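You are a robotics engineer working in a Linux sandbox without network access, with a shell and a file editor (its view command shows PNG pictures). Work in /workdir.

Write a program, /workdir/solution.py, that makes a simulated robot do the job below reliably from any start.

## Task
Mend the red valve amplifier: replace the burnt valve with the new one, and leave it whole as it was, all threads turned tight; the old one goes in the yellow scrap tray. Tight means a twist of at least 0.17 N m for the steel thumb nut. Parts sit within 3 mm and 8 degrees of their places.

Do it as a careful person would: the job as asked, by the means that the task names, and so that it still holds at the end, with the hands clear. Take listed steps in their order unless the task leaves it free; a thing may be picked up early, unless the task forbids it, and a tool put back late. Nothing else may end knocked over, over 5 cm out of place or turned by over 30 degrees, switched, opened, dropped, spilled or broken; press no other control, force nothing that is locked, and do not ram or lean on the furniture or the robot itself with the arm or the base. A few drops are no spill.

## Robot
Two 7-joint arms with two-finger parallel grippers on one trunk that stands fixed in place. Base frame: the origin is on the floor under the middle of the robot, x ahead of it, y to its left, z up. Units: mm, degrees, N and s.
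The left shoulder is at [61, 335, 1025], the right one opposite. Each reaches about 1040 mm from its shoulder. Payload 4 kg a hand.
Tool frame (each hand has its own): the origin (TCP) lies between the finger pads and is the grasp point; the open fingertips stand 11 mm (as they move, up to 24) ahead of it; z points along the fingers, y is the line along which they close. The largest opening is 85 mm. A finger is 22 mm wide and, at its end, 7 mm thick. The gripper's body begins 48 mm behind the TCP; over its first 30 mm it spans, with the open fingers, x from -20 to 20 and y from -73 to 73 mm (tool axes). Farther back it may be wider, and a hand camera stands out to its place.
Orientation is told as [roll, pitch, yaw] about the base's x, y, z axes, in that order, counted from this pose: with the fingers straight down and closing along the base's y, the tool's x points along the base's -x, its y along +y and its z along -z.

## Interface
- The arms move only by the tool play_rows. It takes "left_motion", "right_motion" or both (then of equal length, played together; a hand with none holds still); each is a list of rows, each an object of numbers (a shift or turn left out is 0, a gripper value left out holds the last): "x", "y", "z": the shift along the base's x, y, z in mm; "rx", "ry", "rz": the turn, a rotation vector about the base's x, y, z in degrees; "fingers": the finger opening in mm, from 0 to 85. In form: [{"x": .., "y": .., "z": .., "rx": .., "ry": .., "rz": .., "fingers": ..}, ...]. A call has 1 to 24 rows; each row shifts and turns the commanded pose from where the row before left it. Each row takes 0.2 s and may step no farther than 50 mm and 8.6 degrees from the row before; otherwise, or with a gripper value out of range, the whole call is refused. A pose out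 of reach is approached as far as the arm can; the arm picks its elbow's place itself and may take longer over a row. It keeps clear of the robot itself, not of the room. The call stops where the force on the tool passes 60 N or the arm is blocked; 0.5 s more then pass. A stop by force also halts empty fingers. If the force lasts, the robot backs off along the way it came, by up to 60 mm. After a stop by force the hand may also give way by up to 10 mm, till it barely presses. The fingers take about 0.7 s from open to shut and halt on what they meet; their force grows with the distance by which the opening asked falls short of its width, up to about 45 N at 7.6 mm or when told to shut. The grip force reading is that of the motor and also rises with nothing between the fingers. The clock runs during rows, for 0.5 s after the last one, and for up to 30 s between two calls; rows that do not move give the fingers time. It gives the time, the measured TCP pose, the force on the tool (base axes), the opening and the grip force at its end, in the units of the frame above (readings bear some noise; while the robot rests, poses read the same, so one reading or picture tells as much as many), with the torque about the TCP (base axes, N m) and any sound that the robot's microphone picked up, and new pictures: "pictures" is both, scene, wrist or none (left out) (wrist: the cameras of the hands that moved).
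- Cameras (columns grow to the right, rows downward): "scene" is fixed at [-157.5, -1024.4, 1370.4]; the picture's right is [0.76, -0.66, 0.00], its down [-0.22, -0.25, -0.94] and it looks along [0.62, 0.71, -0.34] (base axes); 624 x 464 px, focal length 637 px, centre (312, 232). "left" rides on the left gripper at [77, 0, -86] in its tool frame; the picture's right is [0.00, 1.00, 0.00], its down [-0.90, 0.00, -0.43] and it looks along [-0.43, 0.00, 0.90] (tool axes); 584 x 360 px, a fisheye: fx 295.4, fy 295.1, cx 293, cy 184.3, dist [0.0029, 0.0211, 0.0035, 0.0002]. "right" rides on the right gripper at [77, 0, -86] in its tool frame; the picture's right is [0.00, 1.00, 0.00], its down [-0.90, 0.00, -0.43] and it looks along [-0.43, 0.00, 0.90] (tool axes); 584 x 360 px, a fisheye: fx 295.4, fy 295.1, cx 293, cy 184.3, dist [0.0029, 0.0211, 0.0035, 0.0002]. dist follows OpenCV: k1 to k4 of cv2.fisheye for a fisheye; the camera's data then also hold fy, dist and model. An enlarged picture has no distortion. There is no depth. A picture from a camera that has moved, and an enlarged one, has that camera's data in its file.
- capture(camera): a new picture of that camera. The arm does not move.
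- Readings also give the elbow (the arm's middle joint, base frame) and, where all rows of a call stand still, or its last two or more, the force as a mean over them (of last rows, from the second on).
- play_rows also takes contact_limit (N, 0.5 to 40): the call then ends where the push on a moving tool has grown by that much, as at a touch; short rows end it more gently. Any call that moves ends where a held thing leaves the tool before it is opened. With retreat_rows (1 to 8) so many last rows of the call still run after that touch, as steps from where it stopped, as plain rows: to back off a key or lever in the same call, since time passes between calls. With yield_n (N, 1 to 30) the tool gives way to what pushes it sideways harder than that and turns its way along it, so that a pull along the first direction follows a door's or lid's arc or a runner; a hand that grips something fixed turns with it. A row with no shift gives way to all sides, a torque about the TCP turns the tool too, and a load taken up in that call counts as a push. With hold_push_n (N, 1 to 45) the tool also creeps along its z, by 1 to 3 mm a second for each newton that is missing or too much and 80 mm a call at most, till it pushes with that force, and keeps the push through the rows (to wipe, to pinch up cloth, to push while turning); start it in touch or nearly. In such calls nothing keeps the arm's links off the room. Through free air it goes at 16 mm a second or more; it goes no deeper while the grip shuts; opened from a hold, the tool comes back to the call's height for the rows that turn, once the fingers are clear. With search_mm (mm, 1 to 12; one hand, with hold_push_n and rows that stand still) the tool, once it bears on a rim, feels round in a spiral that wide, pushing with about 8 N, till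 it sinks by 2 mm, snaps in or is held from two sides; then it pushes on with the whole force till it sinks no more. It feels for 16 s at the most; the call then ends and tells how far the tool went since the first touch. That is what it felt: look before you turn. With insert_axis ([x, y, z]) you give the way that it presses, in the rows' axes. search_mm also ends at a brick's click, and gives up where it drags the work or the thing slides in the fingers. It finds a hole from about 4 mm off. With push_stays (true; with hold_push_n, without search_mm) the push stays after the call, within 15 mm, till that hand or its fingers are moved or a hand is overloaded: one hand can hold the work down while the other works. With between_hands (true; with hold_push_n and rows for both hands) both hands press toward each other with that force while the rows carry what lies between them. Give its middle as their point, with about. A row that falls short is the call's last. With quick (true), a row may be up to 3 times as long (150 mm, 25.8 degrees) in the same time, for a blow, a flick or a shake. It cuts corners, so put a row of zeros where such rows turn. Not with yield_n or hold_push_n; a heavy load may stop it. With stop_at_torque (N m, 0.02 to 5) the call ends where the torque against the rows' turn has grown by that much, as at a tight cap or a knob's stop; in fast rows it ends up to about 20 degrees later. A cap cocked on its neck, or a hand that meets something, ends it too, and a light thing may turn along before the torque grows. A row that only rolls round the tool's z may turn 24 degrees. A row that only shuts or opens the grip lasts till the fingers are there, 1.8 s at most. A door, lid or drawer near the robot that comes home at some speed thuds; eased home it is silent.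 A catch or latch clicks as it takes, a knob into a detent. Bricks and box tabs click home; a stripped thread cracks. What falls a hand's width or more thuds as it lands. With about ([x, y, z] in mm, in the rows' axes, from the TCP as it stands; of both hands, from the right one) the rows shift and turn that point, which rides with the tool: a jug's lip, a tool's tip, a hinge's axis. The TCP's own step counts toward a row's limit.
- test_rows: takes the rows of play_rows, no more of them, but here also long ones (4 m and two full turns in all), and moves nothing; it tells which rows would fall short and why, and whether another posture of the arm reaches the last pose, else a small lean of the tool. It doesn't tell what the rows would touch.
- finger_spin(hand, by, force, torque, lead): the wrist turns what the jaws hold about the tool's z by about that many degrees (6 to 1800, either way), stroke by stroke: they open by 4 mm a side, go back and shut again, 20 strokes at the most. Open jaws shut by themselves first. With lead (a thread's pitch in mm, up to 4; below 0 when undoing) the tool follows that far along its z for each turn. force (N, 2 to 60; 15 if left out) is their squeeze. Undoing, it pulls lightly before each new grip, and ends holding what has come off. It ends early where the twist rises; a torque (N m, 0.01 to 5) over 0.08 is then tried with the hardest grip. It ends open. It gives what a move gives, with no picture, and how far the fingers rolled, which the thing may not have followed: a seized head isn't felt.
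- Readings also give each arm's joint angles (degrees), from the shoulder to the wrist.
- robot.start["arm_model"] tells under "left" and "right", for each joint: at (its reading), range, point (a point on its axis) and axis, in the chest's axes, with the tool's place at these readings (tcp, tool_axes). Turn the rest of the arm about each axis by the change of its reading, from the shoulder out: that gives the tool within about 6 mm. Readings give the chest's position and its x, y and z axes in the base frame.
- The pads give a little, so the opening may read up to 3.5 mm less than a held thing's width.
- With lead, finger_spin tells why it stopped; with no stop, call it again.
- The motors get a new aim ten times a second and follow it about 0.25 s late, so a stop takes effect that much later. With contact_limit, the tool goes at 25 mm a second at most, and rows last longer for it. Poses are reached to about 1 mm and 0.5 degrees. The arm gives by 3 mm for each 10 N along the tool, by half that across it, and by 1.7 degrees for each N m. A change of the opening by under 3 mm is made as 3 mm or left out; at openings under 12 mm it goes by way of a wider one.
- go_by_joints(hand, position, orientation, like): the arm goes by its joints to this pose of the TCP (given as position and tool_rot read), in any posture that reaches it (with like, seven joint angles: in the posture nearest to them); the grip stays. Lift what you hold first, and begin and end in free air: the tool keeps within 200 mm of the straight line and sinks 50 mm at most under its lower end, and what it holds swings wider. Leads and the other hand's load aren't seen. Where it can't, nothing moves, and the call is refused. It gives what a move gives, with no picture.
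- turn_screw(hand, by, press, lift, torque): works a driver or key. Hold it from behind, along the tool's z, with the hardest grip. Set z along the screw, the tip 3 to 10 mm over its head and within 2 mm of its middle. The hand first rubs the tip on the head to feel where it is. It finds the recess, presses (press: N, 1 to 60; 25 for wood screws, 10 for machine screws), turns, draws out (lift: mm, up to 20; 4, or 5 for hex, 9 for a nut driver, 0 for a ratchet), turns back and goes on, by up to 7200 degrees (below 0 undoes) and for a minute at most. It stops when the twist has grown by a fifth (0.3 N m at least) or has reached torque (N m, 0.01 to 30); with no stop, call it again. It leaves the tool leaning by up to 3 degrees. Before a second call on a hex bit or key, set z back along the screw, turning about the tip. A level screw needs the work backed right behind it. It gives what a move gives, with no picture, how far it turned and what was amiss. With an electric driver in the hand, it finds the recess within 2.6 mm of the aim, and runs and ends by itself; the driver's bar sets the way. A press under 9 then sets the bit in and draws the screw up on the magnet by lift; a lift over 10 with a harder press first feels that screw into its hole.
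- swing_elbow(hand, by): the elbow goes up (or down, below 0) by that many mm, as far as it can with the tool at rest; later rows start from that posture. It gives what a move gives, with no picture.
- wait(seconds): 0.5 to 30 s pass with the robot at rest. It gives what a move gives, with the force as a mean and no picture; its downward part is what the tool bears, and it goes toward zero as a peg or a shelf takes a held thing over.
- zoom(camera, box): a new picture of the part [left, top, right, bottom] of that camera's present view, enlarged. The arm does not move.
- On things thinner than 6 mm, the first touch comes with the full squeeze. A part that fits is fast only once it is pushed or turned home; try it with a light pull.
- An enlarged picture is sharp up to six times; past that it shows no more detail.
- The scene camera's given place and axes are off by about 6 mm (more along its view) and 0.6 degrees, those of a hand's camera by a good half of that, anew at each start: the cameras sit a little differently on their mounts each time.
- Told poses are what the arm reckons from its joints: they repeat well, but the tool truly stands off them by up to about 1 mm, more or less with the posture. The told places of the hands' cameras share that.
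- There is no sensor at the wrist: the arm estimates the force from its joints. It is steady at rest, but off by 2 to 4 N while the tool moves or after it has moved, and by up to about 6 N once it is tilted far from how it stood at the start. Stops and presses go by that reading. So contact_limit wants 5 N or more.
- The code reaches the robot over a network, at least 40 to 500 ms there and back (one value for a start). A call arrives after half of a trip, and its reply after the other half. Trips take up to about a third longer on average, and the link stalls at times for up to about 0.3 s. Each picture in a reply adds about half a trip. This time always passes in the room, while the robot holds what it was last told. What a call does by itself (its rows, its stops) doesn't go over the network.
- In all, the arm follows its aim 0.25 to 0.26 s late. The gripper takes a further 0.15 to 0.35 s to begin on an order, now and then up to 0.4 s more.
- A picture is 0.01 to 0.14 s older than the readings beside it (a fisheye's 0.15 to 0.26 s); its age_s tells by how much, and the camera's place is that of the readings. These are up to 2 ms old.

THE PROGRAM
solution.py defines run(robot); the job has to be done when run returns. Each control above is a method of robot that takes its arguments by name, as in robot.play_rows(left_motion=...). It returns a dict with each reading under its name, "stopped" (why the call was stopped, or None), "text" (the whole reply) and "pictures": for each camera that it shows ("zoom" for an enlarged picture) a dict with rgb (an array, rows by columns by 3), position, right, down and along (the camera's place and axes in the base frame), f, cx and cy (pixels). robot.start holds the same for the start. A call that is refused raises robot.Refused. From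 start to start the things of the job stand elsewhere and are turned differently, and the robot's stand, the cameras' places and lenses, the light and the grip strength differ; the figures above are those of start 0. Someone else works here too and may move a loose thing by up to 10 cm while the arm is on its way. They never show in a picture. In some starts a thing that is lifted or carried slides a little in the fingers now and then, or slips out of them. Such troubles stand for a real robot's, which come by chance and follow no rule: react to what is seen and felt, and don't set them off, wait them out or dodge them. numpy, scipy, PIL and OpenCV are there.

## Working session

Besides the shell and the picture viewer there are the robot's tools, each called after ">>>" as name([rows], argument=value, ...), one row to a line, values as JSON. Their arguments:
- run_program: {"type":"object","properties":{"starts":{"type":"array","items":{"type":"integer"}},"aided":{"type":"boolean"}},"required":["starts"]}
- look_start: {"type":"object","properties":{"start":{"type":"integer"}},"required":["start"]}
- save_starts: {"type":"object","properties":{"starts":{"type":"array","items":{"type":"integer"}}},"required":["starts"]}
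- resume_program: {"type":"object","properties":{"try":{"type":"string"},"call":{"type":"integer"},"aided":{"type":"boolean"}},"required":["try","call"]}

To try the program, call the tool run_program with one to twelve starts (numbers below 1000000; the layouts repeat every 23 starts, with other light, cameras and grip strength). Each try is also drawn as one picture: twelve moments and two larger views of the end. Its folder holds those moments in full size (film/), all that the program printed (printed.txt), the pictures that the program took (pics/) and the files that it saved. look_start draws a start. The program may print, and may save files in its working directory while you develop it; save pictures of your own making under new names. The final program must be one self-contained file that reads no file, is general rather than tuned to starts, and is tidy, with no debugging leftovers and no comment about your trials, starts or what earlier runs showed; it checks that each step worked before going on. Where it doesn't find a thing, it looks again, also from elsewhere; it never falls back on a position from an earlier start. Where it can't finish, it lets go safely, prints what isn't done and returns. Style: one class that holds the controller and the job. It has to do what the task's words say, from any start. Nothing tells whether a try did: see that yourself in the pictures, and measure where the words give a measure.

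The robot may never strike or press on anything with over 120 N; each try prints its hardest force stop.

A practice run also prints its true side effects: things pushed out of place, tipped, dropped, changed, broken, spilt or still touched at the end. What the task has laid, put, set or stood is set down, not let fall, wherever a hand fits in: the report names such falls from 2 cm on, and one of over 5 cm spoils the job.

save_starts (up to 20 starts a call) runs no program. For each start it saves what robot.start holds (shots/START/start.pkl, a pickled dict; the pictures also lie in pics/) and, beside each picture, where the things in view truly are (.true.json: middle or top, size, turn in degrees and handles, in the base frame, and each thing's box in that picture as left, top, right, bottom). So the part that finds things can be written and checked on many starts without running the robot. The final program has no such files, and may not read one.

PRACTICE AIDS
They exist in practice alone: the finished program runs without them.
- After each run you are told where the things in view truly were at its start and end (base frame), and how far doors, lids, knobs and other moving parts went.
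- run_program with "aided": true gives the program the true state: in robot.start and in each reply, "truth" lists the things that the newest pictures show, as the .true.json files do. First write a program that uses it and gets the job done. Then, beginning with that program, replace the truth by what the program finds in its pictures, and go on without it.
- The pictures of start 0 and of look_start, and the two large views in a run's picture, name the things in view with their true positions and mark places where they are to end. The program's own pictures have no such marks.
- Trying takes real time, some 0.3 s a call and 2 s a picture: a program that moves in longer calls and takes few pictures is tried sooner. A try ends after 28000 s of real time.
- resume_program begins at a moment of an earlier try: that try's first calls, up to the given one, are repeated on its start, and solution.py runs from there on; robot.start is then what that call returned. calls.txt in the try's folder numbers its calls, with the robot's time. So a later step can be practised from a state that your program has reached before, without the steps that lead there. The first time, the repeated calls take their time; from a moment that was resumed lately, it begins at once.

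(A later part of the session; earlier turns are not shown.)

```bash
cd /workdir && sed -n 1,440p src/p4_job.py
```

```text
def middle(thing):
    return place(thing.pose, thing.kind.middle)


class Repair:
    """Moves the arms, keeps track of the things on the table, and does the job step by step.

    A step that goes wrong raises RuntimeError, and is then begun again from how things stand."""

    def __init__(self, robot):
        self.robot = robot
        self.state = dict(robot.start)
        self.heard, self.attempt, self.dice = '', 0, np.random.default_rng(0)
        self.shoulders = {hand: np.add(self.state['arm_model'][hand]['point'][1], self.state['chest position'])
                          for hand in HANDS}
        self.lenses = {hand: robot.start['pictures'][hand] for hand in HANDS}
        self.cameras = {hand: inv(self.tool(hand)) @ camera_pose(self.lenses[hand]) for hand in HANDS}
        self.mounts = {hand: frame() for hand in HANDS}
        self.doubts = {hand: MOUNT_DOUBT for hand in HANDS}
        self.offsets = {hand: frame() for hand in HANDS}
        self.hands, self.hand, self.held, self.grip = HANDS, None, None, None
        self.table, self.ground, self.margins, self.outline = TABLE_HEIGHT, None, None, None
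        self.things, self.cloths = [], []
        self.amplifier = self.add('amplifier', AMPLIFIER, frame(), True)
        self.guard = self.add('guard', GUARD, frame(), True)
        self.nuts = [self.add(f'{side} thumb nut', NUT, shift(x, 0, FLANGE), True)
                     for side, x in (('right', STUD_X), ('left', -STUD_X))]
        self.burnt = self.add('burnt valve', VALVE, SOCKET, True)
        self.new = self.add('new valve', VALVE, SOCKET)
        self.holder = self.add('valve holder', HOLDER)
        self.tray = self.add('scrap tray', TRAY)

    def add(self, name, kind, seat=None, seated=False):
        thing = SimpleNamespace(name=name, kind=kind, seat=seat, seated=seated, pose=None,
                                hand=None, origin=None, doubted=np.inf, moved=np.zeros(3), strokes=0)
        self.things.append(thing)
        return thing

    def others(self, *but):
        return [thing for thing in self.things if thing.pose is not None and not any(thing is one for one in but)]

    # ------------------------------------------------------------ reach and room

    def tool(self, hand):
        rotation = Rotation.from_euler('xyz', self.state[hand + '_tool_rot'], degrees=True)
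        return frame(rotation.as_matrix() @ DOWN, self.state[hand + '_position'])

    def whim(self, like):
        """Chance amounts that vary the choice among poses once a step has failed twice."""
        return self.dice.random(np.shape(like)) * max(self.attempt - 1, 0) / 2

    def reach(self, hands, points):
        return np.min([norm(points - self.shoulders[hand], axis=-1) for hand in hands], 0)

    def nearest_hand(self, point):
        return min(self.hands, key=lambda hand: norm(point - self.shoulders[hand]))

    def ease(self, hand, poses):
        """How far the arm stays from its limits at tool poses; below 0 where it does not reach."""
        margins = []
        for swivel in 5, 40:
            joints, span = posture(hand, self.shoulders[hand], poses, swivel)
            stretch, level = norm(span, axis=-1), norm(span[..., :2], axis=-1)
            twist, bend, roll = np.moveaxis(joints[..., 4:], -1, 0)
            margins += [STRETCH - stretch, stretch - 330, level - 140, 140 - abs(twist),
                        3 * (112 - bend), 3 * (bend - 12), 168 - abs(roll)]
        return np.min(margins, 0)

    def within_reach(self, hand, poses):
        """The poses, drawn toward the shoulder as far as the arm's length asks."""
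        span = where(poses) - WRIST * poses[..., :3, 2] - self.shoulders[hand]
        level = norm(span[..., :2], axis=-1)
        excess = np.maximum(0, level - np.sqrt(np.maximum(STRETCH ** 2 - span[..., 2] ** 2, 1)))
        return frame(position=-span * [1, 1, 0] * (excess / level)[..., None]) @ poses

    def gap(self, points, things):
        gaps = [distance(thing.kind.solids, place(inv(thing.pose), points)) for thing in things]
        return np.min(gaps + [np.full(points.shape[:-1], 1000.)], 0)

    def room(self, poses, spheres, slack=0):
        """How far spheres that ride with the tool stay from all else; the table counts as slack farther."""
        centres = place(poses, spheres[:, :3])
        obstacles = self.others(self.held) + (self.cloths if self.attempt < 4 else [])
        gaps = np.minimum(self.gap(centres, obstacles), centres[..., 2] - self.table + slack)
        return (gaps - spheres[:, 3]).min(-1)

    def load(self, hand):
        """The hand and what it holds as spheres in the tool's frame."""
        spheres = hand_spheres(self.state[hand + '_width'])
        if self.held is None:
            return spheres
        points = place(inv(self.grip), body_points(self.held.kind.solids))
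        return np.r_[spheres, np.c_[points, np.zeros(len(points))]]

    def merit(self, hand, poses, kind):
        """How well the open hand can come down to each of the tool poses; -inf where it cannot."""
        ease = np.minimum(self.ease(hand, poses), self.ease(hand, shift(z=kind.lift) @ poses) + 5)
        room = np.where(ease > -5, 8., 0)
        for height in 0, 12, 30:
            open_ = room > 1
            if open_.any():
                room[open_] = np.minimum(room[open_], self.room(
                    shift(z=height) @ poses[open_], hand_spheres(kind.width + 12), 4))
        return np.where(room > 1, np.minimum(ease, 30) / 30 + room / 4 + tilt(poses) / 120 + self.whim(room), -np.inf)

    # ------------------------------------------------------------ moving

    def call(self, control, **arguments):
        reply = getattr(self.robot, control)(**arguments)
        self.state.update(reply)
        self.heard += str(reply.get('heard', ''))
        if self.held is not None:
            thing = self.held
            thing.pose = self.tool(self.hand) @ inv(self.grip)
            if self.state[self.hand + '_width'] < thing.kind.width * .55:
                self.held = None
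                if norm((middle(thing) - place(thing.origin, thing.kind.middle))[:2]) < 20:
                    thing.pose = thing.origin
                else:
                    thing.pose = shift(z=self.surface(middle(thing)) + 15 - middle(thing)[2]) @ thing.pose
                raise RuntimeError(f'the {thing.name} slipped out of the fingers')
        return reply

    def play(self, rows, **options):
        """Play rows with the hand in use; gives the reason of a stop."""
        for first in range(0, len(rows), 24):
            stopped = self.call('play_rows', **{self.hand + '_motion': rows[first:first + 24]}, **options)['stopped']
            if stopped:
                return stopped

    def here(self):
        return self.tool(self.hand)

    def fingers(self, opening):
        self.play([{'fingers': float(opening)}, {}])

    def glide(self, goal, step=30, **options):
        return self.play(as_rows(self.here(), sweep(self.here(), goal, step)) + [{}], **options)

    def settle(self, goal):
        for _ in range(3):
            error = between(self.here(), goal)
            if norm(error[:3]) < .6 and norm(error[3:]) < .4:
                break
            self.glide(goal)

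    def descend(self, goal, step):
        """Go down to a goal or to a touch; a stop that proves to be no touch is passed."""
        for _ in range(4):
            height = self.here()[2, 3]
            if not self.glide(goal, step, contact_limit=7) or height - self.here()[2, 3] < 1.5:
                break
        return self.here()[2, 3] - goal[2, 3]

    def rise(self, height, step=20):
        self.glide(self.within_reach(self.hand, shift(z=height) @ self.here()), step)

    def use(self, hand):
        """Make a hand the one in use, with the other one out of the way."""
        if self.hand not in (None, hand):
            self.travel(self.rest(self.hand))
        self.hand = hand

    def rest(self, hand):
        x, y, _ = self.shoulders[hand]
        return shift(x + 480, y * 1.4, self.table + 270) @ pointing(np.sign(y) * 15, 20, 180)

    def jump(self, goal):
        """Go to a pose by the joints, into the arm's easiest posture; tells whether there was a way."""
        like = posture(self.hand, self.shoulders[self.hand], goal, 20)[0]
        angles = Rotation.from_matrix(goal[:3, :3] @ DOWN).as_euler('xyz', degrees=True)
        try:
            self.call('go_by_joints', hand=self.hand, position=where(goal).tolist(), orientation=angles.tolist(),
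                      like=like.tolist())
        except self.robot.Refused:
            return False
        return True

    def route(self, goal, level, extra_roll):
        """The legs of a way up to a level, across and down to a goal."""
        start = self.here()
        corners = [start] + [shift(z=max(0, level - pose[2, 3])) @ pose for pose in (start, goal)] + [goal]
        legs = [sweep(a, b, 35, extra_roll * (number == 1)) for number, (a, b) in enumerate(zip(corners, corners[1:]))]
        return [self.within_reach(self.hand, leg) for leg in legs]

    def way(self, goal):
        """Rows that lead to a pose by the lowest way that is clear, or None where the arm cannot follow them."""
        spheres, start = self.load(self.hand), self.here()
        ends = np.minimum(self.room(np.array([start, goal]), spheres), 8) - 3
        for extra_roll in 0, 1:
            for level in np.arange(min(start[2, 3], goal[2, 3]), self.table + 400, 20):
                legs = self.route(goal, level, extra_roll)
                needs = ends[0], 32 if self.held is self.guard else 16, ends[1]
                if all(self.room(leg, spheres).min() > need for leg, need in zip(legs, needs)):
                    break
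            poses = np.concatenate(legs)
            trial = as_rows(start, poses[::-(len(poses) // 24 + 1)][::-1])
            if 'short' not in self.robot.test_rows(**{self.hand + '_motion': trial})['text']:
                return [row for begin, leg in zip([start, legs[0][-1], legs[1][-1]], legs)
                        for row in as_rows(begin, leg) + [{}]] + [{}]

    def contorted(self):
        """Whether the wrist has bent over backward, or the shoulder is wound up; an empty arm unwinds early."""
        angles = self.state[self.hand + '_joint angles']
        winding = abs(angles[0]), abs(angles[2])
        return angles[5] < 0 or max(winding) > 155 or (self.held is None and sum(winding) > 200)

    def travel(self, goal):
        """Go to a pose along a clear way, or else high over everything by the joints."""
        rows = self.way(goal)
        stopped = rows and self.play(rows)
        if not stopped and (not rows or self.contorted()):
            up, across, _ = self.route(goal, self.table + 290, 0)
            self.glide(up[-1])
            above = self.jump(across[-1]) or rows or self.jump(self.rest(self.hand)) and self.jump(across[-1])
            stopped = self.glide(goal) if above else self.play(self.way(goal) or [])
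        if stopped or norm(where(self.here()) - where(goal)) > 15:
            raise RuntimeError(f'the {self.hand} hand did not get there: {stopped}')

    # ------------------------------------------------------------ looking

    def picture(self, target=None, span=None):
        """A view from the hand in use: the whole one, or one enlarged to a span round a target."""
        hand, tool = self.hand, self.here()
        if span is None:
            picture = self.call('capture', camera=hand)['pictures'][hand]
        else:
            lens, point = self.lenses[hand], place(inv(tool @ self.cameras[hand]), target)
            size = np.array(lens['rgb'].shape[1::-1])
            half = min(lens['f'] * np.arctan(span / norm(point)), size[1] / 2 - 2)
            centre = np.clip(pixels(lens, point), half + 1, size - half - 1)
            picture = self.call('zoom', camera=hand, box=[*(centre - half).tolist(), *(centre + half).tolist()])
            picture = picture['pictures']['zoom']
        spheres = hand_spheres(self.state[hand + '_width'])
        view = as_view(picture, self.mounts[hand], np.c_[place(tool, spheres[:, :3]), spheres[:, 3]])
        view.pose = self.offsets[hand] @ view.pose
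        return view

    def look(self, hand, target, span, side=0, roll=0, whole=False):
        """A view of a target from one side, with the hand leaning so that its shadow falls short."""
        hand = self.hand if self.held else hand
        self.use(hand)
        if not self.held and self.state[hand + '_width'] < 80:
            self.fingers(85)
        azimuth, lean, back = combinations(range(-90, 91, 15), range(5, 71, 5), range(0, 161, 40))
        poses = shift(*target) @ pointing(heading(target - self.shoulders[hand]) + azimuth, lean, 180 + roll)
        poses = poses @ shift(z=-back - np.clip(1.5 * span, 150, 300))
        cost = abs(azimuth - side) / 30 + abs(lean - 35) / 10 + back / 50 + 2 * self.whim(lean)
        cost += 100 * (self.ease(hand, poses) < 5)
        for index in np.argsort(cost)[:80]:
            if cost[index] < 100 and self.room(poses[index], self.load(hand)) > 25:
                self.travel(poses[index])
                return self.picture(target, None if whole else span)
        raise RuntimeError(f'the {hand} hand cannot look there')

    def looks(self, hand, target, span):
        return [self.look(hand, target, span, side, side) for side in (-30, 30)]

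    def base(self, point):
        """The thing on which another one would come to rest from a point; None on the bare table."""
        for thing in self.guard, self.amplifier, self.tray:
            if thing.pose is not None:
                x, y, z = place(inv(thing.pose), point)
                floor = thing.kind.solids[0]
                if abs(x - floor.x) < floor.a and abs(y - floor.y) < floor.b and z > floor.top:
                    return thing

    def surface(self, point):
        base = self.base(point)
        return base.pose[2, 3] + max(base.kind.solids[0].top, 0) if base else self.table

    def assembly(self, thing):
        """The things that go with a thing, and the kind that they make together."""
        if thing is not self.amplifier:
            return [thing], thing.kind
        parts = [part for part in self.things if part.seated]
        return parts, AMPLIFIER._replace(solids=[solid for part in parts for solid in moved(part.kind.solids, part.seat)])

    def fitted(self, kind, pose, views, others, doubt=(8, 8, .5, 0, 0, 8), about=None):
        """How well the views bear out a pose, and that pose laid onto them."""
        for search in max(kind.size / 16, 5 if about is None else 12), 1:
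            sights = [sight(view, kind.solids, pose, others) for view in views]
            if min(len(points) for _, points, _ in sights) < 25:
                return 0, pose
            centre = shift(*np.concatenate([points for _, points, _ in sights]).mean(0))
            motion, _, support = align(sights, centre if about is None else about, doubt, search, self.doubts[self.hand])
            pose = motion @ pose
            if support.mean() < .2:
                break
        return support.mean(), pose

    def spot(self, thing, views, centre, radius):
        """Find a thing near a centre in views; tells whether it is there."""
        parts, kind = self.assembly(thing)
        others = self.others(*parts)
        fits = [(0, None) if thing.pose is None else self.fitted(kind, thing.pose, views, others)]
        if thing.origin is not None and self.base(middle(thing)) is self.amplifier:
            fits += [self.fitted(kind, shift(z=z) @ thing.pose, views, others, (8, 8, 2, 3, 3, 8)) for z in (-7, 7, 14)]
            if kind is NUT:
                hooked = self.amplifier.pose @ thing.seat @ ON_STUD
                fits += [self.fitted(kind, pose, views, others, (4, 4, 4, 10, 10, 10)) for pose in hooked]
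        if max(support for support, _ in fits) < SURE:
            surfaces = {self.table}
            if thing.pose is not None and kind.grips is not None:
                surfaces |= {self.surface(point) for point in chart(centre, radius, self.table + 200, 25).reshape(-1, 3)}
            fits += [fit for surface in surfaces for fit in self.finds(kind, surface, views, others, centre, radius)]
        support, pose = max(fits, key=lambda fit: fit[0])
        if support < (SURE if kind is NUT and radius <= NEARBY else SEEN):
            return False
        if thing is self.guard and pose[:3, 0] @ thing.pose[:3, 0] < 0:
            pose = pose @ turn('z', 180)
        for part in parts:
            part.pose = pose @ part.seat if thing is self.amplifier else pose
        return True

    def finds(self, kind, surface, views, others, centre, radius):
        """The likeliest poses of a kind on a surface with their support; the best are tried at more headings."""
        def tried(poses, angles):
            for pose in poses:
                pivot = shift(*place(pose, kind.middle))
                for guess in pivot @ turn('z', angles) @ inv(pivot) @ pose:
                    support, found = self.fitted(kind, guess, views, others)
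                    yield support * self.plausible(kind, found, surface, others), found

        for stances, height in kind.stances:
            poses = seek(kind, shift(z=surface) @ stances, surface + height, views, centre, radius)
            poses = [pose for pose in poses if self.plausible(kind, pose, surface, others)][:12]
            fits = sorted(tried(poses, [0, 180]), key=lambda fit: -fit[0])
            yield from fits
            if kind is NUT and len(stances) > 1:
                yield from tried([pose for support, pose in fits[:3] if support > .35], np.arange(20, 360, 20))

    def plausible(self, kind, pose, surface, others):
        """Whether a thing could rest at a pose: on the table, on that surface, and within nothing else."""
        centre = place(pose, kind.middle)
        if self.outline is not None and cv2.pointPolygonTest(self.outline, centre[:2].tolist(), True) < 10:
            return False
        if kind.grips is not None and abs(self.surface(centre) - surface) > 2:
            return False
        if any(other.kind is kind and norm(middle(other) - centre) < 15 for other in others):
            return False
        return self.gap(place(pose, body_points(kind.solids)), others).min() > -4

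    def scan(self, thing, hand, centre, radius, focus=None):
        """Look for a thing from two sides; the new valve is sought together with its holder."""
        hand = hand or self.nearest_hand(centre)
        if focus is not None:
            return self.spot(thing, self.looks(hand, place(thing.pose, focus), 110), middle(thing), radius)
        if thing is not self.new:
            return self.spot(thing, self.looks(hand, centre, radius + thing.kind.size), centre, radius)
        views = self.looks(hand, centre, max(radius + VALVE.size, 100))
        last, self.new.pose = self.new.pose, None
        if norm(middle(self.holder) - centre) < radius + 65:
            self.spot(self.holder, views, centre, max(radius, 90))
        support, pose = self.fitted(VALVE, self.holder.pose @ IN_HOLDER, views, self.others())
        self.new.pose = pose if support > SEEN else last
        return self.spot(self.new, views, centre, radius)

    def locate(self, thing, hand=None, focus=None, hint=None):
        """Find a thing afresh: where it was, then round about, and at last all over the table."""
        last = thing.pose
        if last is not None:
            hint = middle(thing)
            if self.scan(thing, hand, hint, NEARBY, focus):
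                return
        areas = chart(hint, 600, self.table + 20, 200).reshape(-1, 3)
        areas = [area for area in sorted(areas, key=lambda area: norm(area - hint)) if self.worth_a_look(area)]
        for area in [hint] + areas:
            if self.scan(thing, None, area, ROUND_ABOUT) and self.scan(thing, hand, middle(thing), NEARBY, focus):
                return
            thing.pose = last
        raise RuntimeError(f'the {thing.name} is nowhere to be seen')

    def worth_a_look(self, point):
        near = self.reach(self.hands, point) < 950 and point[0] > 250
        return near and (self.margins is None or self.margin(chart(point, 80, 0, 40)).max() > 15)

    def check(self, thing, target):
        """Make sure, from where the hand is, that a thing has not been moved; one doubt at a place is enough."""
        parts, kind = self.assembly(thing)
        view = self.picture(target, min(kind.size + 20, 130))
        support, pose = self.fitted(kind, thing.pose, [view], self.others(*parts))
        drift = norm(place(pose, kind.middle) - middle(thing))
        if (support < .35 or drift > 6) and norm(thing.doubted - middle(thing)) > 5:
            thing.doubted = middle(thing)
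            raise RuntimeError(f'the {thing.name} seems to have been moved')

    def inspect(self):
        """Tells whether the held thing has sunk or swung in the fingers, and if so notes how it sits now."""
        thing, tool = self.held, self.here()
        view, fits = self.picture(middle(thing), thing.kind.size + 20), []
        view.pose = inv(self.offsets[self.hand]) @ view.pose
        pads = shift(*place(tool, [0, 0, 14])) @ turn('z', heading(tool[:3, 1]) - 90)
        for sink, angle in zip(*combinations(range(0, thing.kind.lift // 3, 6), (0, -8, 8, -16, 16))):
            guess = pads @ shift(z=-sink) @ turn('y', angle) @ inv(pads) @ thing.pose
            support, pose = self.fitted(thing.kind, guess, [view], [], (1, 1, 3, .3, 1.5, .3), pads)
            ahead, _, sink, _, angle, _ = between(frame(), inv(pads) @ pose @ inv(thing.pose) @ pads)
            fits.append((support - norm([3 * ahead, sink, 2 * angle]) / 150, norm([ahead, sink, angle]), pose))
        support, change, pose = max(fits, key=lambda fit: fit[0])
        if support < .4 or change < 5:
            return False
        thing.pose, self.grip = pose, inv(pose) @ tool
        return True

    # ------------------------------------------------------------ getting to know the table

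    def survey(self):
        grid = chart((650, 0), 900, self.table + CHASSIS_HEIGHT, 10)
        redness = 0
        for picture in self.robot.start['pictures'].values():
            shown, bright, red, yellow = tints(as_view(picture, frame(), np.zeros((0, 4))), grid)
            redness += ndimage.gaussian_filter(1. * (shown & (bright > 50) & (red > .55) & (red > 2 * yellow)), 15)
        hint = grid[np.unravel_index(np.argmax(redness), redness.shape)]
        self.hands = [hand for hand in HANDS if self.reach([hand], hint) < self.reach(HANDS, hint) + 250]
        for self.hand in self.hands:
            if any(self.doubts[self.hand]):
                self.mounts[self.hand] = shift(z=MOUNT_GUESSES[self.attempt % 3])
            if not self.jump(self.rest(self.hand)):
                self.travel(self.rest(self.hand))
        self.hand = None
        self.locate(self.amplifier, hint=hint)
        views = []
        for hand in sorted(self.hands, key=lambda hand: hand != self.hand):
            ends = [nut for nut in self.nuts if self.nearest_hand(middle(nut)) == hand]
            self.calibrate(hand, middle(min(self.nuts, key=lambda nut: norm(middle(nut) - self.shoulders[hand]))))
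            for nut in ends:
                for beyond, side in (1.5, -20), (3.2, 20):
                    target = place(self.amplifier.pose, [nut.seat[0, 3] * beyond, 70, -CHASSIS_HEIGHT])
                    views.append(self.look(hand, target, 200, side, whole=True))
        tray = self.map_table(views)
        self.locate(self.tray, hint=tray)
        self.locate(self.holder, hint=place(self.amplifier.pose, [310, 40, 20 - CHASSIS_HEIGHT]))
        self.locate(self.new, hint=middle(self.holder))

    def calibrate(self, hand, target):
        """Learn how a camera sits on its hand, from views of the amplifier all round a target."""
        parts, kind = self.assembly(self.amplifier)
        views = [self.look(hand, target, 115, side, roll) for side, roll in ((-45, -80), (0, 0), (45, 80))]
```

```bash
cd /workdir && sed -n 441,880p src/p4_job.py
```

```text
        fits = []
        for along in MOUNT_GUESSES:
            pose, mount = self.amplifier.pose, shift(z=along)
            for search in 14, 2:
                sights = [sight(remounted(view, mount), kind.solids, pose, []) for view in views]
                motion, change, support = align(sights, shift(*target), (10, 10, 1, 0, 0, 3), search, MOUNT_DOUBT)
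                pose, mount = motion @ pose, mount @ change
            fits.append((support.mean(), pose, mount))
        support, pose, mount = max(fits, key=lambda fit: fit[0])
        if support < AGREED:
            raise RuntimeError(f'the views of the {hand} hand do not agree')
        self.mounts[hand], self.doubts[hand] = self.mounts[hand] @ mount, np.zeros(6)
        for part in parts:
            part.pose = pose @ part.seat
        self.table = self.amplifier.pose[2, 3] - CHASSIS_HEIGHT

    def map_table(self, views):
        """Note where the table is bare and where cloth lies; gives the place that looks most like the tray."""
        self.ground = chart(middle(self.amplifier), 900, self.table, 5)
        near = norm(self.ground - middle(self.amplifier), axis=2) < 450
        seen, bare, blue, yellow = np.zeros((4,) + near.shape, bool)
        for view in views:
            shown, bright, warm, golden = tints(view, self.ground)
            shown &= norm(self.ground - where(view.pose), axis=2) < 2 * (view.pose[2, 3] - self.table)
            wood = shown & near & (bright > 70) & (abs(warm - .3) < .2) & (abs(golden - .5) < .4)
            bright, warm, golden = (values - np.median(values[wood]) for values in (np.log(bright + 5), warm, golden))
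            seen |= shown
            bare |= shown & (bright > -.75) & (abs(warm) < .17) & (abs(golden + .05) < .3)
            blue |= shown & (bright > -1.2) & (warm + golden < -1.2)
            yellow |= shown & (bright > -.6) & (golden > .35) & (warm < 0)
        self.margins = 5 * ndimage.distance_transform_edt(table_top(bare, seen))
        self.outline = cv2.convexHull(self.ground[self.margins > 0][:, :2].astype(np.float32))
        labels, count = ndimage.label(ndimage.binary_opening(blue & (self.margins == 0), iterations=2))
        self.cloths = [self.cloth(self.ground[labels == label][:, :2]) for label in range(1, count + 1)]
        yellowness = ndimage.gaussian_filter(1. * yellow, 10)
        return self.ground[np.unravel_index(np.argmax(yellowness), yellowness.shape)]

    def cloth(self, points):
        """A heap of cloth as a row of boxes over the points that it covers."""
        strips = points[:, 1] // 30
        corners = [(points[strips == strip].min(0), points[strips == strip].max(0)) for strip in np.unique(strips)]
        solids = [Solid(*(low + high) / 2, *(high - low) / 2 + 6, 0, 65) for low, high in corners]
        return SimpleNamespace(kind=SimpleNamespace(solids=solids), pose=shift(z=self.table))

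    def margin(self, points):
        """How far points lie inside the bare part of the table."""
        cells = np.round((points[..., :2] - self.ground[0, 0, :2]) / 5).astype(int).clip(0, len(self.margins) - 1)
        return self.margins[cells[..., 1], cells[..., 0]]

    def parking(self, thing, hands):
        """The aim of putting a thing on a free place of the table within reach of one of the hands."""
        kind = thing.kind
        if thing is self.holder:
            return Aim(thing.origin[None], hands, kind.grips)
        spots = self.ground[::7, ::7][self.margins[::7, ::7] > 30]
        spots = spots[self.reach(hands, spots) < 765]
        goals = (frame(position=spots)[:, None] @ kind.rests).reshape(-1, 4, 4)
        outline = body_points([part._replace(top=part.foot) for part in kind.solids])
        margin = self.margin(place(goals, outline)).min(1)
        goals, margin = goals[margin > 25], margin[margin > 25]
        gap = self.gap(place(goals, outline), self.others(thing) + self.cloths).min(1)
        worth = np.minimum(gap, 100) / 40 + np.minimum(margin, 80) / 40 - norm(where(goals) - middle(thing), axis=1) / 250
        worth -= np.maximum(self.reach(hands, where(goals)) - 660, 0) / 50 + tilt(goals) / 20
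        if kind is GUARD:
            worth -= abs(wrapped(heading(goals[:, :3, 0]) - heading(thing.pose[:3, 0]))) / 90
        return Aim(goals[gap > 25], self.hands, kind.grips, worth[gap > 25])

    # ------------------------------------------------------------ taking and putting

    def best_grasp(self, thing, aim):
        """The hand, the spin of a thing and the grip that take it best for an aim, or None."""
        kind, best, choice = thing.kind, -np.inf, None
        for hand in aim.hands:
            take = self.merit(hand, thing.pose @ kind.spins[:, None] @ aim.grips, kind)
            usable = np.flatnonzero(take.max(0) > -np.inf)
            pose, thing.pose = thing.pose, None
            put = self.merit(hand, aim.goals[:, None] @ aim.grips[usable], kind) + np.reshape(aim.worth, (-1, 1))
            thing.pose = pose
            for index, total in zip(usable, take.max(0)[usable] + put.max(0, initial=-np.inf)):
                if total > best:
                    best, choice = total, (hand, kind.spins[take[:, index].argmax()], aim.grips[index])
        return choice

    def take(self, thing, aim):
        choice = self.best_grasp(thing, aim)
        if choice is None:
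            raise RuntimeError(f'there is no way to take the {thing.name}')
        hand, spin, grip = choice
        self.grasp(thing, hand, thing.pose @ spin @ grip)
        if thing.kind is NUT and not self.loose():
            thing.seated = True
            raise RuntimeError(f'the {thing.name} is held by its thread')
        self.lift(thing, thing.pose @ spin)

    def grasp(self, thing, hand, pose):
        """Come down over a thing and shut the fingers on it."""
        self.use(hand)
        self.travel(shift(z=thing.kind.lift) @ pose)
        self.check(self.amplifier if thing.seated else thing, middle(thing))
        self.fingers(thing.kind.width + 12)
        self.descend(shift(z=35) @ pose, 8)
        self.settle(shift(z=35) @ pose)
        if self.descend(pose, 4) > 3:
            raise RuntimeError(f'the fingers met something on their way down to the {thing.name}')
        self.fingers(0)
        if self.state[hand + '_width'] < thing.kind.width / 2:
            thing.seated = False
        if abs(self.state[hand + '_width'] - thing.kind.width) > 4:
            raise RuntimeError(f'the fingers missed the {thing.name}')

    def lift(self, thing, pose):
        """Lift the gripped thing from its pose."""
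        tool = self.here()
        offset = place(inv(tool) @ pose, thing.kind.middle)[1]
        self.held, self.grip = thing, inv(pose) @ tool @ shift(y=offset)
        thing.origin, thing.seated, thing.hand = pose, False, self.hand
        self.glide(shift(z=24) @ tool, 4)
        self.glide(shift(z=thing.kind.lift) @ tool, 15)

    def best_goal(self, aim):
        """The goal of an aim that is best for the held thing; if need be, one where the fingers touch first."""
        for height in 0, 8:
            poses = shift(z=height) @ aim.goals @ self.grip
            merit = self.merit(self.hand, poses, self.held.kind) + aim.worth
            merit -= [norm(between(self.here(), pose)[3:]) / 360 for pose in poses]
            if merit.max(initial=-np.inf) > -np.inf:
                return aim.goals[merit.argmax()]
        raise RuntimeError(f'there is no way to put the {self.held.name} down')

    def lower(self, aim, near=12):
        """Bring the held thing down onto the best goal of an aim; gives that goal."""
        thing = self.held
        for _ in range(3):
            goal = self.best_goal(aim)
            self.travel(shift(z=thing.kind.lift) @ goal @ self.grip)
            thing.origin = goal
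            if not self.inspect():
                break
        self.settle(shift(z=thing.kind.lift) @ goal @ self.grip)
        base = self.base(place(goal, thing.kind.middle))
        if base and thing is not self.guard:
            self.check(base, where(goal))
        self.touch_down(goal, near)
        return goal

    def touch_down(self, goal, near):
        """Bring the held thing straight down on a goal till it touches, and slowly from near above it."""
        if self.descend(shift(z=near) @ goal @ self.grip, 8) < 3:
            self.settle(shift(z=near) @ goal @ self.grip)
            self.descend(shift(z=-8) @ goal @ self.grip, 2.5)

    def too_high(self, goal):
        return middle(self.held)[2] - place(goal, self.held.kind.middle)[2]

    def feel_in(self, width):
        """Feel round with the held thing, which bears on a rim, till it sinks in."""
        self.play([{}] * 4, hold_push_n=8, search_mm=width, insert_axis=[0, 0, -1])

    def release(self):
        kind, self.held = self.held.kind, None
        self.fingers(kind.width + 12)
        self.rise(kind.lift)

    def set_down(self, aim):
        goal = self.lower(aim)
        if self.too_high(goal) > 9 and self.attempt < 2:
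            self.margins[norm(self.ground - where(goal), axis=2) < self.held.kind.size] = 0
            raise RuntimeError(f'something is in the way of the {self.held.name}')
        self.release()

    def fetch(self, thing, aim):
        """Have a thing in hand for an aim, making it easier to take first where that is needed."""
        if self.held is thing:
            return
        for _ in range(5):
            self.locate(thing, thing.hand)
            toppled = thing.kind is NUT and tilt(thing.pose) > 20
            if self.best_grasp(thing, aim) and not toppled or not self.make_way(thing, aim):
                break
        self.take(thing, aim)

    def make_way(self, thing, aim, moves=3):
        """Make the first of a few moves, of the holder or the thing itself, after which it can be taken for its aim."""
        shunts = [(thing, self.parking(thing, self.hands))]
        if thing is self.new and tilt(thing.pose) > 45:
            goals = frame(position=where(headings(30) @ shift(x=30)) - self.holder.moved) @ self.holder.pose
            gap = self.gap(place(goals, body_points(HOLDER.solids)), self.others(self.holder) + self.cloths).min(1)
            shunts.insert(0, (self.holder, Aim(goals[gap > 4], self.hands, HOLDER.grips, gap[gap > 4] / 10)))
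        for mover, shunt in shunts:
            home, helpful = mover.pose, []
            for index in self.dice.permutation(len(shunt.goals))[:600]:
                mover.pose = shunt.goals[index]
                if len(helpful) < 30 and self.best_grasp(thing, aim):
                    helpful.append(index)
            mover.pose = home
            shunt = shunt._replace(goals=shunt.goals[helpful], worth=shunt.worth[helpful])
            if helpful and self.best_grasp(mover, shunt):
                self.take(mover, shunt)
                self.set_down(shunt)
                mover.moved += (where(mover.pose) - where(home)) * [1, 1, 0]
                return True
        return helpful and moves > 1 and self.make_way(thing, shunt, moves - 1)

    def park(self, thing):
        """Put a thing on a free place of the table."""
        if self.held is not thing:
            if thing.seated:
                self.locate(self.amplifier, focus=where(thing.seat))
            else:
                self.locate(thing, thing.hand)
                if self.base(middle(thing)) is None:
                    return
            self.take(thing, self.parking(thing, self.hands))
        self.set_down(self.parking(thing, [self.hand]))

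    # ------------------------------------------------------------ the thumb nuts

    def nut_grasp(self, nut):
        """Look at a nut's stud; gives the hand and its pose, in the middle of a stroke, that turn the nut best."""
        def best(hands):
            poses = self.amplifier.pose @ nut.seat @ shift(z=THREAD) @ NUT.grips[:2]
            strokes = poses[:, None] @ turn('z', np.array([-STROKE, 0, STROKE]) / 2)
            ease = {(hand, index): self.ease(hand, strokes[index]).min() for hand in hands for index in range(2)}
            hand, index = max(ease, key=ease.get)
            return hand, poses[index]

        hand, _ = best([self.hand] if self.held else self.hands)
        self.locate(self.amplifier, hand, where(nut.seat))
        return best([hand])

    def centre(self, pose, sense):
        """Grip a nut from the two ends of a stroke by turns, so that the fingers draw the hand over its axis.

        How far that is from the pose where the nut was seen corrects all later views of this hand."""
        for end in -sense, sense, -sense, sense:
            across = self.here()[:3, 1] * [1, 1, 0]
            drawn = frame(position=across * (across @ (where(self.here()) - where(pose))))
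            pose, self.offsets[self.hand] = drawn @ pose, drawn @ self.offsets[self.hand]
            self.fingers(NUT.width + 8)
            self.settle(pose @ turn('z', end * STROKE / 2))
            self.fingers(0)

    def strokes(self, nut, sense, count):
        """Turn the gripped nut by so many strokes, from the end of one; sense 1 tightens."""
        onward = [{'rz': -sense * STROKE / 3, 'z': -sense * .25}] * 3
        back = [{key: -value for key, value in row.items()} for row in onward]
        stopped = self.play(([{'fingers': NUT.width + 8.}] + back + [{'fingers': 0.}] + onward) * count)
        nut.strokes -= sense * count
        if stopped or abs(self.state[self.hand + '_width'] - NUT.width) > 4:
            raise RuntimeError(f'the {nut.name} cannot be turned: {stopped}')

    def loose(self):
        """Whether what is gripped follows a light pull."""
        height = self.here()[2, 3]
        self.play([{'z': 4.}, {}, {}])
        followed = self.here()[2, 3] - height > 1.5
        self.play([{'z': -4.}, {}])
        return followed

    def remove_nut(self, nut):
        if nut.seated:
            hand, pose = self.nut_grasp(nut)
            self.grasp(nut, hand, pose)
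            self.centre(pose, -1)
            for _ in range(30):
                self.strokes(nut, -1, 3)
                if self.loose():
                    break
            else:
                raise RuntimeError(f'the {nut.name} does not come off')
            self.lift(nut, self.here() @ inv(NUT.grips[0]))
        self.park(nut)

    def fit_nut(self, nut):
        hand, pose = self.nut_grasp(nut)
        if nut.seated:
            self.grasp(nut, hand, pose)
        else:
            self.start_nut(nut, Aim((pose @ inv(NUT.grips[0]))[None], [hand], NUT.grips[:1]))
        self.centre(pose, 1)
        self.tighten(nut)
        self.rise(NUT.lift)

    def start_nut(self, nut, aim):
        """Set a nut on its stud, and keep it gripped till the thread holds it."""
        self.fetch(nut, aim)
        goal = self.lower(aim, 14)
        if not self.catches(nut):
            self.touch_down(goal, 14)
            self.feel_in(3.5)
            if not self.catches(nut):
                raise RuntimeError(f'the {nut.name} missed its stud')
        self.held, nut.seated, nut.pose = None, True, self.amplifier.pose @ nut.seat

    def catches(self, nut):
        """Turn the held nut back a little and then onward; tells whether the thread has taken it."""
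        pose = nut.pose
        self.glide(pose @ turn('z', 25) @ self.grip)
        self.glide(shift(z=-.7) @ pose @ turn('z', -25) @ self.grip)
        return not self.loose()

    def tighten(self, nut):
        """Give a nut as many strokes as took it off, then more till it has twice in a row borne the twist asked for."""
        end, firm = self.here(), 0
        self.strokes(nut, 1, max(nut.strokes, 0))
        for _ in range(20):
            self.strokes(nut, 1, 2)
            self.fingers(NUT.width + 8)
            self.settle(end @ turn('z', -STROKE))
            stopped = self.call('finger_spin', hand=self.hand, by=STROKE - 8, torque=TIGHT)['stopped']
            firm = firm + 1 if 'torque asked' in str(stopped) else 0
            self.settle(end)
            if firm == 2:
                return
        raise RuntimeError(f'the {nut.name} does not get tight')

    # ------------------------------------------------------------ the valves and the guard

    def scrapped(self):
        """Whether the burnt valve is seen to lie in the tray."""
        self.locate(self.tray)
        if self.burnt.seated or self.held:
            return False
        self.locate(self.burnt)
        return self.base(middle(self.burnt)) is self.tray and middle(self.burnt)[2] < self.table + 26

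    def scrap_valve(self):
        if self.scrapped():
            return
        aim = Aim(self.tray.pose @ shift(z=TRAY_FLOOR) @ lying(15.5, 39.5, 6), self.hands, VALVE.grips)
        if self.burnt.seated:
            self.locate(self.amplifier, self.nearest_hand(middle(self.tray)), where(SOCKET))
            self.take(self.burnt, aim)
        self.fetch(self.burnt, aim)
        self.set_down(aim)
        if not self.scrapped():
            raise RuntimeError('the burnt valve is not in the tray')

    def snapped(self):
        """Whether the new valve was heard to snap home, and not to come out since."""
        return 'snap' in self.heard.rpartition('pop')[2]

    def push_home(self, goal):
        if not self.snapped() and self.too_high(goal) < 16:
            self.play([{'z': -1.}] * 20, contact_limit=26)

    def fit_valve(self):
        self.locate(self.amplifier, self.nearest_hand(middle(self.new)), where(SOCKET))
        aim = Aim(self.amplifier.pose @ SOCKET @ VALVE.spins, self.hands, VALVE.grips)
        self.fetch(self.new, aim)
        self.heard = ''
        goal = self.lower(aim, 20)
        if self.too_high(goal) < 9.5:
            self.push_home(goal)
        if not self.snapped():
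            self.feel_in(5)
            self.push_home(goal)
        if not self.snapped():
            raise RuntimeError('the new valve did not go home')
        self.release()
        if not self.snapped():
            raise RuntimeError('the new valve came out again')
        self.new.seated, self.new.pose = True, self.amplifier.pose @ SOCKET

    def fit_guard(self):
        if self.held is None:
            self.locate(self.amplifier, self.guard.hand)
        aim = Aim(self.amplifier.pose[None], self.hands, GUARD.grips)
        self.fetch(self.guard, aim)
        goal = self.lower(aim, 24)
        if 5 < self.too_high(goal) < 20:
            self.feel_in(4)
        if self.too_high(goal) > 8:
            raise RuntimeError('the guard missed its studs')
        self.release()
        self.locate(self.guard, self.hand)
        holes = [where(nut.seat) for nut in self.nuts]
        if norm(place(self.guard.pose, holes) - place(goal, holes), axis=1).max() > 7:
            raise RuntimeError('the guard does not sit on its studs')
        self.guard.seated = True

    # ------------------------------------------------------------ the job

    def recover(self, start_over):
        """Get clear after a mishap; a thing in hand is kept unless the step is to start over."""
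        if self.hand is None:
            return
        if self.held is None:
            self.fingers(min(self.state[self.hand + '_width'] + 12, 85))
        self.rise(self.held.kind.lift if self.held else 50)
        if self.held and (start_over or self.held is self.holder):
            self.park(self.held)

    def persist(self, step, *arguments):
        """Try a step till it works; a slip is bad luck and does not count as a failed attempt."""
        self.attempt = 0
        for again in range(20):
            try:
                if again:
                    self.recover(self.attempt in (3, 6))
                step(*arguments)
                return True
            except (RuntimeError, ValueError, self.robot.Refused) as mishap:
                print(mishap)
                self.attempt += 'slipped' not in str(mishap)
                if self.attempt == 9:
                    break
        return False

    def steps(self):
        return [('look over the table', self.survey),
                *((f'take off the {nut.name}', self.remove_nut, nut) for nut in self.nuts),
                ('take off the guard', self.park, self.guard),
                ('lay the burnt valve in the tray', self.scrap_valve),
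                ('fit the new valve', self.fit_valve),
                ('put the guard back', self.fit_guard),
                *((f'screw the {nut.name} tight', self.fit_nut, nut) for nut in self.nuts)]

    def finish(self):
        if self.held:
            self.park(self.held)
        if self.hand:
            self.travel(self.rest(self.hand))

    def run(self):
        steps = self.steps()
        while steps and self.persist(*steps[0][1:]):
            steps.pop(0)
        self.persist(self.finish)
        print('Not done: ' + '; '.join(step[0] for step in steps) if steps else 'The amplifier is mended.')


def run(robot):
    Repair(robot).run()
```

```bash
cd /workdir && cat dev/hooks.py && grep -n '^!!' -B6 runs/035_start202/log.txt | cut -c1-260 | head -90
```

```text
# ================= dev hooks
import pickle, time, builtins, traceback, os
np.set_printoptions(precision=1, suppress=True, linewidth=200)
_log = open('log.txt', 'a', buffering=1)
def log(*a): _log.write(' '.join(map(str, a)) + '\n')
def print(*a):
    log('!!', *a)
    if str(a[0]).startswith(('Not done', 'The amp')): builtins.print(a[0][:50])
NAMES = {'amplifier': 'red valve amplifier', 'guard': 'black valve guard', 'right thumb nut': 'steel thumb nut', 'left thumb nut': 'steel thumb nut', 'burnt valve': 'burnt valve', 'new valve': 'new valve', 'valve holder': 'wooden valve holder', 'scrap tray': 'yellow scrap tray'}
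CENTRE = {'amplifier': (0, 29, 3), 'guard': (0, 0, 44), 'valve holder': (0, 0, 12.5), 'scrap tray': (0, 0, 15)}
class Dev(Repair):
    calls = 0; npic = 0; events = []
    def error(s, thing):
        if thing.pose is None: return None
        c = place(thing.pose, CENTRE.get(thing.name, thing.kind.middle))
        T = [t for t in s.state.get('truth') or [] if t['name'] == NAMES.get(thing.name) and 'centre' in t]
        if not T: return c
        t = min(T, key=lambda t: norm(c - t['centre']))
        return f"at {c} err {c - t['centre']} yaw {heading(thing.pose[:3, 0]):.1f}/{t['yaw']} tilt {tilt(thing.pose):.1f}/{t['tilt']}"
    def call(s, control, **a):
        before = s.state[(s.hand or 'left') + '_joint angles']
        try: r = super().call(control, **a)
        finally:
            s.calls += 1
            if s.state.get('stopped') and control not in ('zoom', 'capture', 'finger_spin'): log('    stop', s.state['stopped'].split(';')[0].replace('the force on the tool changed by as much as was asked', 'touch')[8:120], where(s.here()), s.state[s.hand + '_contact_force'], s.state['time_s'])
        if r.get('heard'): log('    heard', r['heard'], s.state['time_s'])
        if control == 'finger_spin': s.tw.append(f"{'S' if r['stopped'] else '-'}{r['fingers rolled']:.0f}")
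        if control == 'go_by_joints': log('    jump', np.round(before), np.round(s.state[s.hand + '_joint angles']))
        return r
    def picture(s, *a):
        v = super().picture(*a); v.n = s.npic; s.npic += 1
        os.makedirs('v', exist_ok=True)
        p = dict(v.lens); p['rgb'] = cv2.imencode('.png', p['rgb'])[1]
        pickle.dump(dict(pic=p, pose=v.pose, tool=s.here(), hand=s.hand, width=s.state[s.hand + '_width'], truth=s.state.get('truth'), held=s.held and s.held.name, grip=s.grip,
                         things={t.name: (t.pose, t.seated) for t in s.things}), open(f'v/{v.n}.pkl', 'wb'))
        return v
    def fitted(s, *a, **k):
        r = super().fitted(*a, **k); s.fits.append(round(float(r[0]), 2)); return r
    fits = []
    def spot(s, thing, views, centre, radius):
        t = time.process_time(); r = super().spot(thing, views, centre, radius)
        log(f'  spot {thing.name} r{radius} {s.hand} views', [v.n for v in views], r, s.fits if len(s.fits) < 6 else sorted(s.fits)[:-5:-1], s.error(thing), f'cpu {time.process_time() - t:.1f}'); s.fits = []
        return r
    def inspect(s):
        g = s.grip
        before = s.held.pose; r = super().inspect(); after = s.held.pose
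        s.held.pose = before; e0 = s.error(s.held); s.held.pose = after
        log('  inspect', s.held.name, 'view', s.npic - 1, s.fits[::5] + [max(s.fits)], 'change', between(inv(g), inv(s.grip)), '\n     was', e0, '\n     now', s.error(s.held)); s.fits = []; return r
    def calibrate(s, hand, target):
        super().calibrate(hand, target); log('  calibrate', hand, between(frame(), s.mounts[hand]), s.error(s.guard))
    def take(s, thing, aim):
        t = time.process_time(); r = super().best_grasp(thing, aim)
        if r: g = r[2]; log('  grasp', thing.name, r[0], 'lean', round(180 - tilt(g)), 'camera', 'top' if g[2, 0] > 0 else 'below', 'h', round(place(g, [0, 0, 16])[2]), 'tool lean', round(180 - tilt(thing.pose @ r[1] @ g)), f'cpu {time.process_time() - t:.1f}')
        super().take(thing, aim)
    def make_way(s, thing, aim, *a):
        t = time.process_time(); log('  make way for', thing.name, len(aim.goals), *a); r = super().make_way(thing, aim, *a); log(f'  made way {r} cpu {time.process_time() - t:.1f}'); return r
    def centre(s, pose, sense):
        o = where(s.offsets[s.hand]); super().centre(pose, sense); log('  centre', s.hand, where(s.offsets[s.hand]) - o, 'total', where(s.offsets[s.hand]), 'F', s.state[s.hand + '_contact_force'], 'at', where(s.here()))
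    def catches(s, nut):
        r = super().catches(nut); log('  catches', r, where(nut.pose), s.state[s.hand + '_contact_force']); return r
    def jump(s, goal):
        r = super().jump(goal)
        if not r: log('    jump refused', where(s.here()), where(goal), np.round(s.state[s.hand + '_joint angles']))
        return r
    def check(s, thing, target):
        try: super().check(thing, target)
        finally: log('  check', thing.name, 'view', s.npic - 1, s.fits, s.error(thing)); s.fits = []
    def lower(s, *a, **k):
        r = super().lower(*a, **k); log('  lowered', s.held.name, round(s.too_high(r), 1), where(r), 'joints', np.round(s.state[s.hand + '_joint angles']), 't', s.state['time_s']); return r
    def feel_in(s, w):
        a = s.here(); t = s.state['time_s']; super().feel_in(w); log('  felt', between(a, s.here()), 'F', s.state[s.hand + '_contact_force'], 'dt', round(s.state['time_s'] - t))
    def lift(s, thing, pose):
        log('  lift', thing.name, s.hand, 'strokes', thing.strokes, 'width', s.state[s.hand + '_width'], 'force', s.state[s.hand + '_grasp_force'], 'joints', np.round(s.state[s.hand + '_joint angles']), 't', s.state['time_s']); super().lift(thing, pose)
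    def release(s):
        log('  release', s.held.name, middle(s.held), 'F', s.state[s.hand + '_contact_force']); super().release()
    def tighten(s, nut):
        s.tw = []
        try: super().tighten(nut)
        finally: log('  tighten', ' '.join(s.tw), 'z', round(s.here()[2, 3], 1)); s.tw = None
        s.picture(middle(nut), 40); log('  tight', s.error(nut))
    def persist(s, step, *a):
        s.fits = []
        log(f"== {step.__name__} {[t.name for t in a]} t {s.state['time_s']} cpu {time.process_time():.0f} wall {time.time() - s.t0:.0f}")
        s.save(step.__name__)
        return super().persist(step, *a)
    def save(s, tag):
        d = {k: v for k, v in s.__dict__.items() if k not in ('robot', 'state', 'lenses')}
        pickle.dump(dict(d, time=s.state['time_s'], lenses={h: dict(l) for h, l in s.lenses.items()}, shoulders=s.shoulders, kinds=None,
                         things=[dict(vars(t), kind=None) for t in s.things], cloths=[(c.pose, [tuple(p) for p in c.kind.solids]) for c in s.cloths], **{k: None for k in ('amplifier', 'guard', 'nuts', 'burnt', 'new', 'holder', 'tray', 'held')}), open(f'state{s.stepno}.pkl', 'wb'))
        s.stepno += 1
    stepno = 0
    def restore(s, path):
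        d = pickle.load(open(path, 'rb'))
        for k in ('mounts', 'hands', 'hand', 'table', 'ground', 'margins', 'outline', 'lenses', 'cameras', 'stepno', 'offsets', 'doubts'): setattr(s, k, d.get(k))
        s.doubts = s.doubts or {h: np.zeros(6) for h in HANDS}
        s.cloths = [SimpleNamespace(pose=p, kind=SimpleNamespace(solids=[Solid(*x) for x in c])) for p, c in d['cloths']]
        for k, t in enumerate(d['things']):
            vars(s.things[k]).update({a: b for a, b in t.items() if a != 'kind'})
    def steps(s): return super().steps()[s.stepno:LAST]
def run(robot):
    if RESUME:
        d = pickle.load(open(RESUME, 'rb')); robot.start.setdefault('pictures', {}).update(d['lenses'])
        if 'arm_model' not in robot.start: robot.start['arm_model'] = {h: {'point': [0, d['shoulders'][h] - robot.start['chest position']]} for h in HANDS}
    j = Dev(robot); j.t0 = time.time()
    if RESUME: j.restore(RESUME)
    try: j.run()
    except Exception: log('!! CRASH', traceback.format_exc()); builtins.print('CRASH')
    log('end', j.state['time_s'], 'wall', round(time.time() - j.t0))
45-  lowered left thumb nut 0.7 [ 669.6 -529.6  750.2] joints [-31.  65. -34.  57.  33.  66.  61.] t 586.2
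46-  release left thumb nut [ 670.4 -530.1  758.9] F [-1.9, -0.6, 0.9]
47-== park ['guard'] t 588.9 cpu 16 wall 708
48-    jump refused [ 670.  -529.6 1040.1] [ 425.7 -285.6 1040.2] [-24.  55. -33.  23.  28. 105.  71.]
49-    jump [-24.  55. -33.  23.  28. 105.  71.] [-52.  21. -49.  97.  24.  51. -20.]
50-    jump refused [ 543.1 -467.7 1020. ] [ 425.7 -285.6 1040.2] [-52.  21. -49.  97.  24.  51. -20.]
51:!! the right hand did not get there: None
52-    jump refused [ 543.4 -467.4 1070.4] [ 425.7 -285.6 1040.2] [-53.  19. -50.  90.  20.  59. -16.]
53-    jump [-53.  19. -50.  90.  20.  59. -16.] [-52.  21. -49.  97.  24.  51. -20.]
54-    jump refused [ 543.4 -467.2 1020.2] [ 425.7 -285.6 1040.2] [-52.  21. -49.  97.  24.  51. -20.]
55:!! the right hand did not get there: None
--
66-  release guard [ 179.8 -878.6  799.4] F [-1.5, -1.5, -0.7]
67-== scrap_valve [] t 659.4 cpu 18 wall 765
68-  spot scrap tray r25 right views [35, 36] True [0.74] at [ 781.1 -400.4  766. ] err [ 1.1 -0.4  1. ] yaw 43.9/-136.0 tilt 0.0/0 cpu 0.1
69-    jump refused [ 683.8 -444.8 1040.5] [ 394.9 -309.3 1040.2] [-29.  29. -11.  80. -25.  49.  28.]
70-    jump [-29.  29. -11.  80. -25.  49.  28.] [-52.  22. -49.  97.  24.  51. -20.]
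71-    jump refused [ 543.6 -467.3 1020. ] [ 394.9 -309.3 1040.2] [-52.  22. -49.  97.  24.  51. -20.]
72:!! the right hand did not get there: None
73-  spot scrap tray r25 right views [37, 38] True [0.75] at [ 781.  -400.5  766. ] err [ 1.  -0.5  1. ] yaw 43.9/-136.0 tilt 0.0/0 cpu 0.1
74-    jump refused [ 682.7 -445.9 1040.7] [ 394.9 -309.3 1040.2] [-57.  46. -70.  78.  33.  50. -12.]
75-    jump [-57.  46. -70.  78.  33.  50. -12.] [-52.  22. -50.  97.  24.  51. -20.]
76-    jump refused [ 543.3 -467.1 1020.2] [ 394.9 -309.3 1040.2] [-52.  22. -50.  97.  24.  51. -20.]
77:!! the right hand did not get there: None
--
92-  spot scrap tray r25 right views [46, 47] True [0.74] at [ 781.2 -400.4  766. ] err [ 1.2 -0.4  1. ] yaw 43.8/-136.0 tilt 0.0/0 cpu 0.1
93-  spot burnt valve r25 right views [48, 49] True [0.84] at [ 778.6 -405.1  769.8] err [ 0.6 -1.1 -0.2] yaw -26.7/-144.0 tilt 90.6/91 cpu 0.1
94-== fit_valve [] t 759.9 cpu 20 wall 859
95-    jump refused [ 703.7 -436.9 1040.3] [ 394.5 -309.  1040.2] [-48.  41. -54.  75.  16.  47.  -2.]
96-    jump [-48.  41. -54.  75.  16.  47.  -2.] [-52.  21. -49.  97.  24.  50. -20.]
97-    jump refused [ 542.8 -467.6 1020.8] [ 394.5 -309.  1040.2] [-52.  21. -49.  97.  24.  50. -20.]
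98:!! the right hand did not get there: None
99-    jump refused [ 543.6 -467.1 1070.7] [ 394.5 -309.  1040.2] [-53.  19. -51.  90.  21.  59. -16.]
100-    jump [-53.  19. -51.  90.  21.  59. -16.] [-51.  21. -48.  97.  24.  50. -19.]
101-    jump refused [ 543.7 -466.8 1019.9] [ 394.5 -309.  1040.2] [-51.  21. -48.  97.  24.  50. -19.]
102:!! the right hand did not get there: None
103-    jump refused [ 543.2 -466.9 1070.3] [ 394.5 -309.  1040.2] [-54.  19. -51.  90.  21.  59. -17.]
104-    jump [-54.  19. -51.  90.  21.  59. -17.] [-52.  21. -48.  97.  24.  50. -20.]
105-    jump refused [ 543.5 -467.6 1019.9] [ 394.5 -309.  1040.2] [-52.  21. -48.  97.  24.  50. -20.]
106:!! the right hand did not get there: None
107-    jump refused [ 543.1 -467.2 1070. ] [ 394.5 -309.  1040.2] [-53.  19. -50.  90.  20.  58. -16.]
108-    jump [-53.  19. -50.  90.  20.  58. -16.] [-52.  21. -49.  97.  24.  50. -20.]
109-    jump refused [ 544.  -467.6 1020. ] [ 394.5 -309.  1040.2] [-52.  21. -49.  97.  24.  50. -20.]
110:!! the right hand did not get there: None
111-    jump refused [ 543.4 -466.9 1070.3] [ 394.5 -309.  1040.2] [-53.  19. -50.  90.  20.  59. -16.]
112-    jump [-53.  19. -50.  90.  20.  59. -16.] [-51.  21. -48.  97.  24.  50. -19.]
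113-    jump refused [ 544.  -467.3 1020.1] [ 394.5 -309.  1040.2] [-51.  21. -48.  97.  24.  50. -19.]
114:!! the right hand did not get there: None
--
183-  felt [-0.1 -0.3 -0.7  0.2 -0.3  1.2] F [-3.0, -0.1, 8.2] dt 17
184-  catches True [ 569.  -299.2  802. ] [0.1, 2.1, 4.3]
185-  centre right [-0.8 -0.3  0. ] total [-1.3 -0.5  0. ] F [-1.0, -1.6, 0.1] at [ 567.8 -299.4  829.5]
186-  tighten S0 S0 z 829.4
187-  tight at [ 568.8 -298.9  806.2] err [ 0.8  0.1 -0.8] yaw -144.9/-173.0 tilt 0.0/0
188-== finish [] t 1458.7 cpu 25 wall 1556
189:!! The amplifier is mended.
```

```bash
cd /workdir && ls runs/035_start202 && grep -n -i 'go_by_joints\|test_rows' runs/035_start202/calls.txt | awk -F: '$1>200 && $1<290' | cut -c1-330 | head -30
```

```text
calls.txt
film
film.png
log.txt
pics
printed.txt
solution.py
state0.pkl
state1.pkl
state2.pkl
state3.pkl
state4.pkl
state5.pkl
state6.pkl
state7.pkl
state8.pkl
state9.pkl
v
240:240 572.8 s test_rows
252:252 591.0 s test_rows
253:253 591.1 s test_rows
255:255 598.9 s go_by_joints
256:256 599.0 s test_rows
257:257 599.1 s test_rows
260:260 601.6 s test_rows
261:261 601.6 s test_rows
263:263 603.9 s go_by_joints
264:264 604.0 s test_rows
265:265 604.1 s test_rows
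268:268 606.6 s test_rows
271:271 610.3 s test_rows
274:274 616.7 s test_rows
286:286 636.7 s test_rows
```

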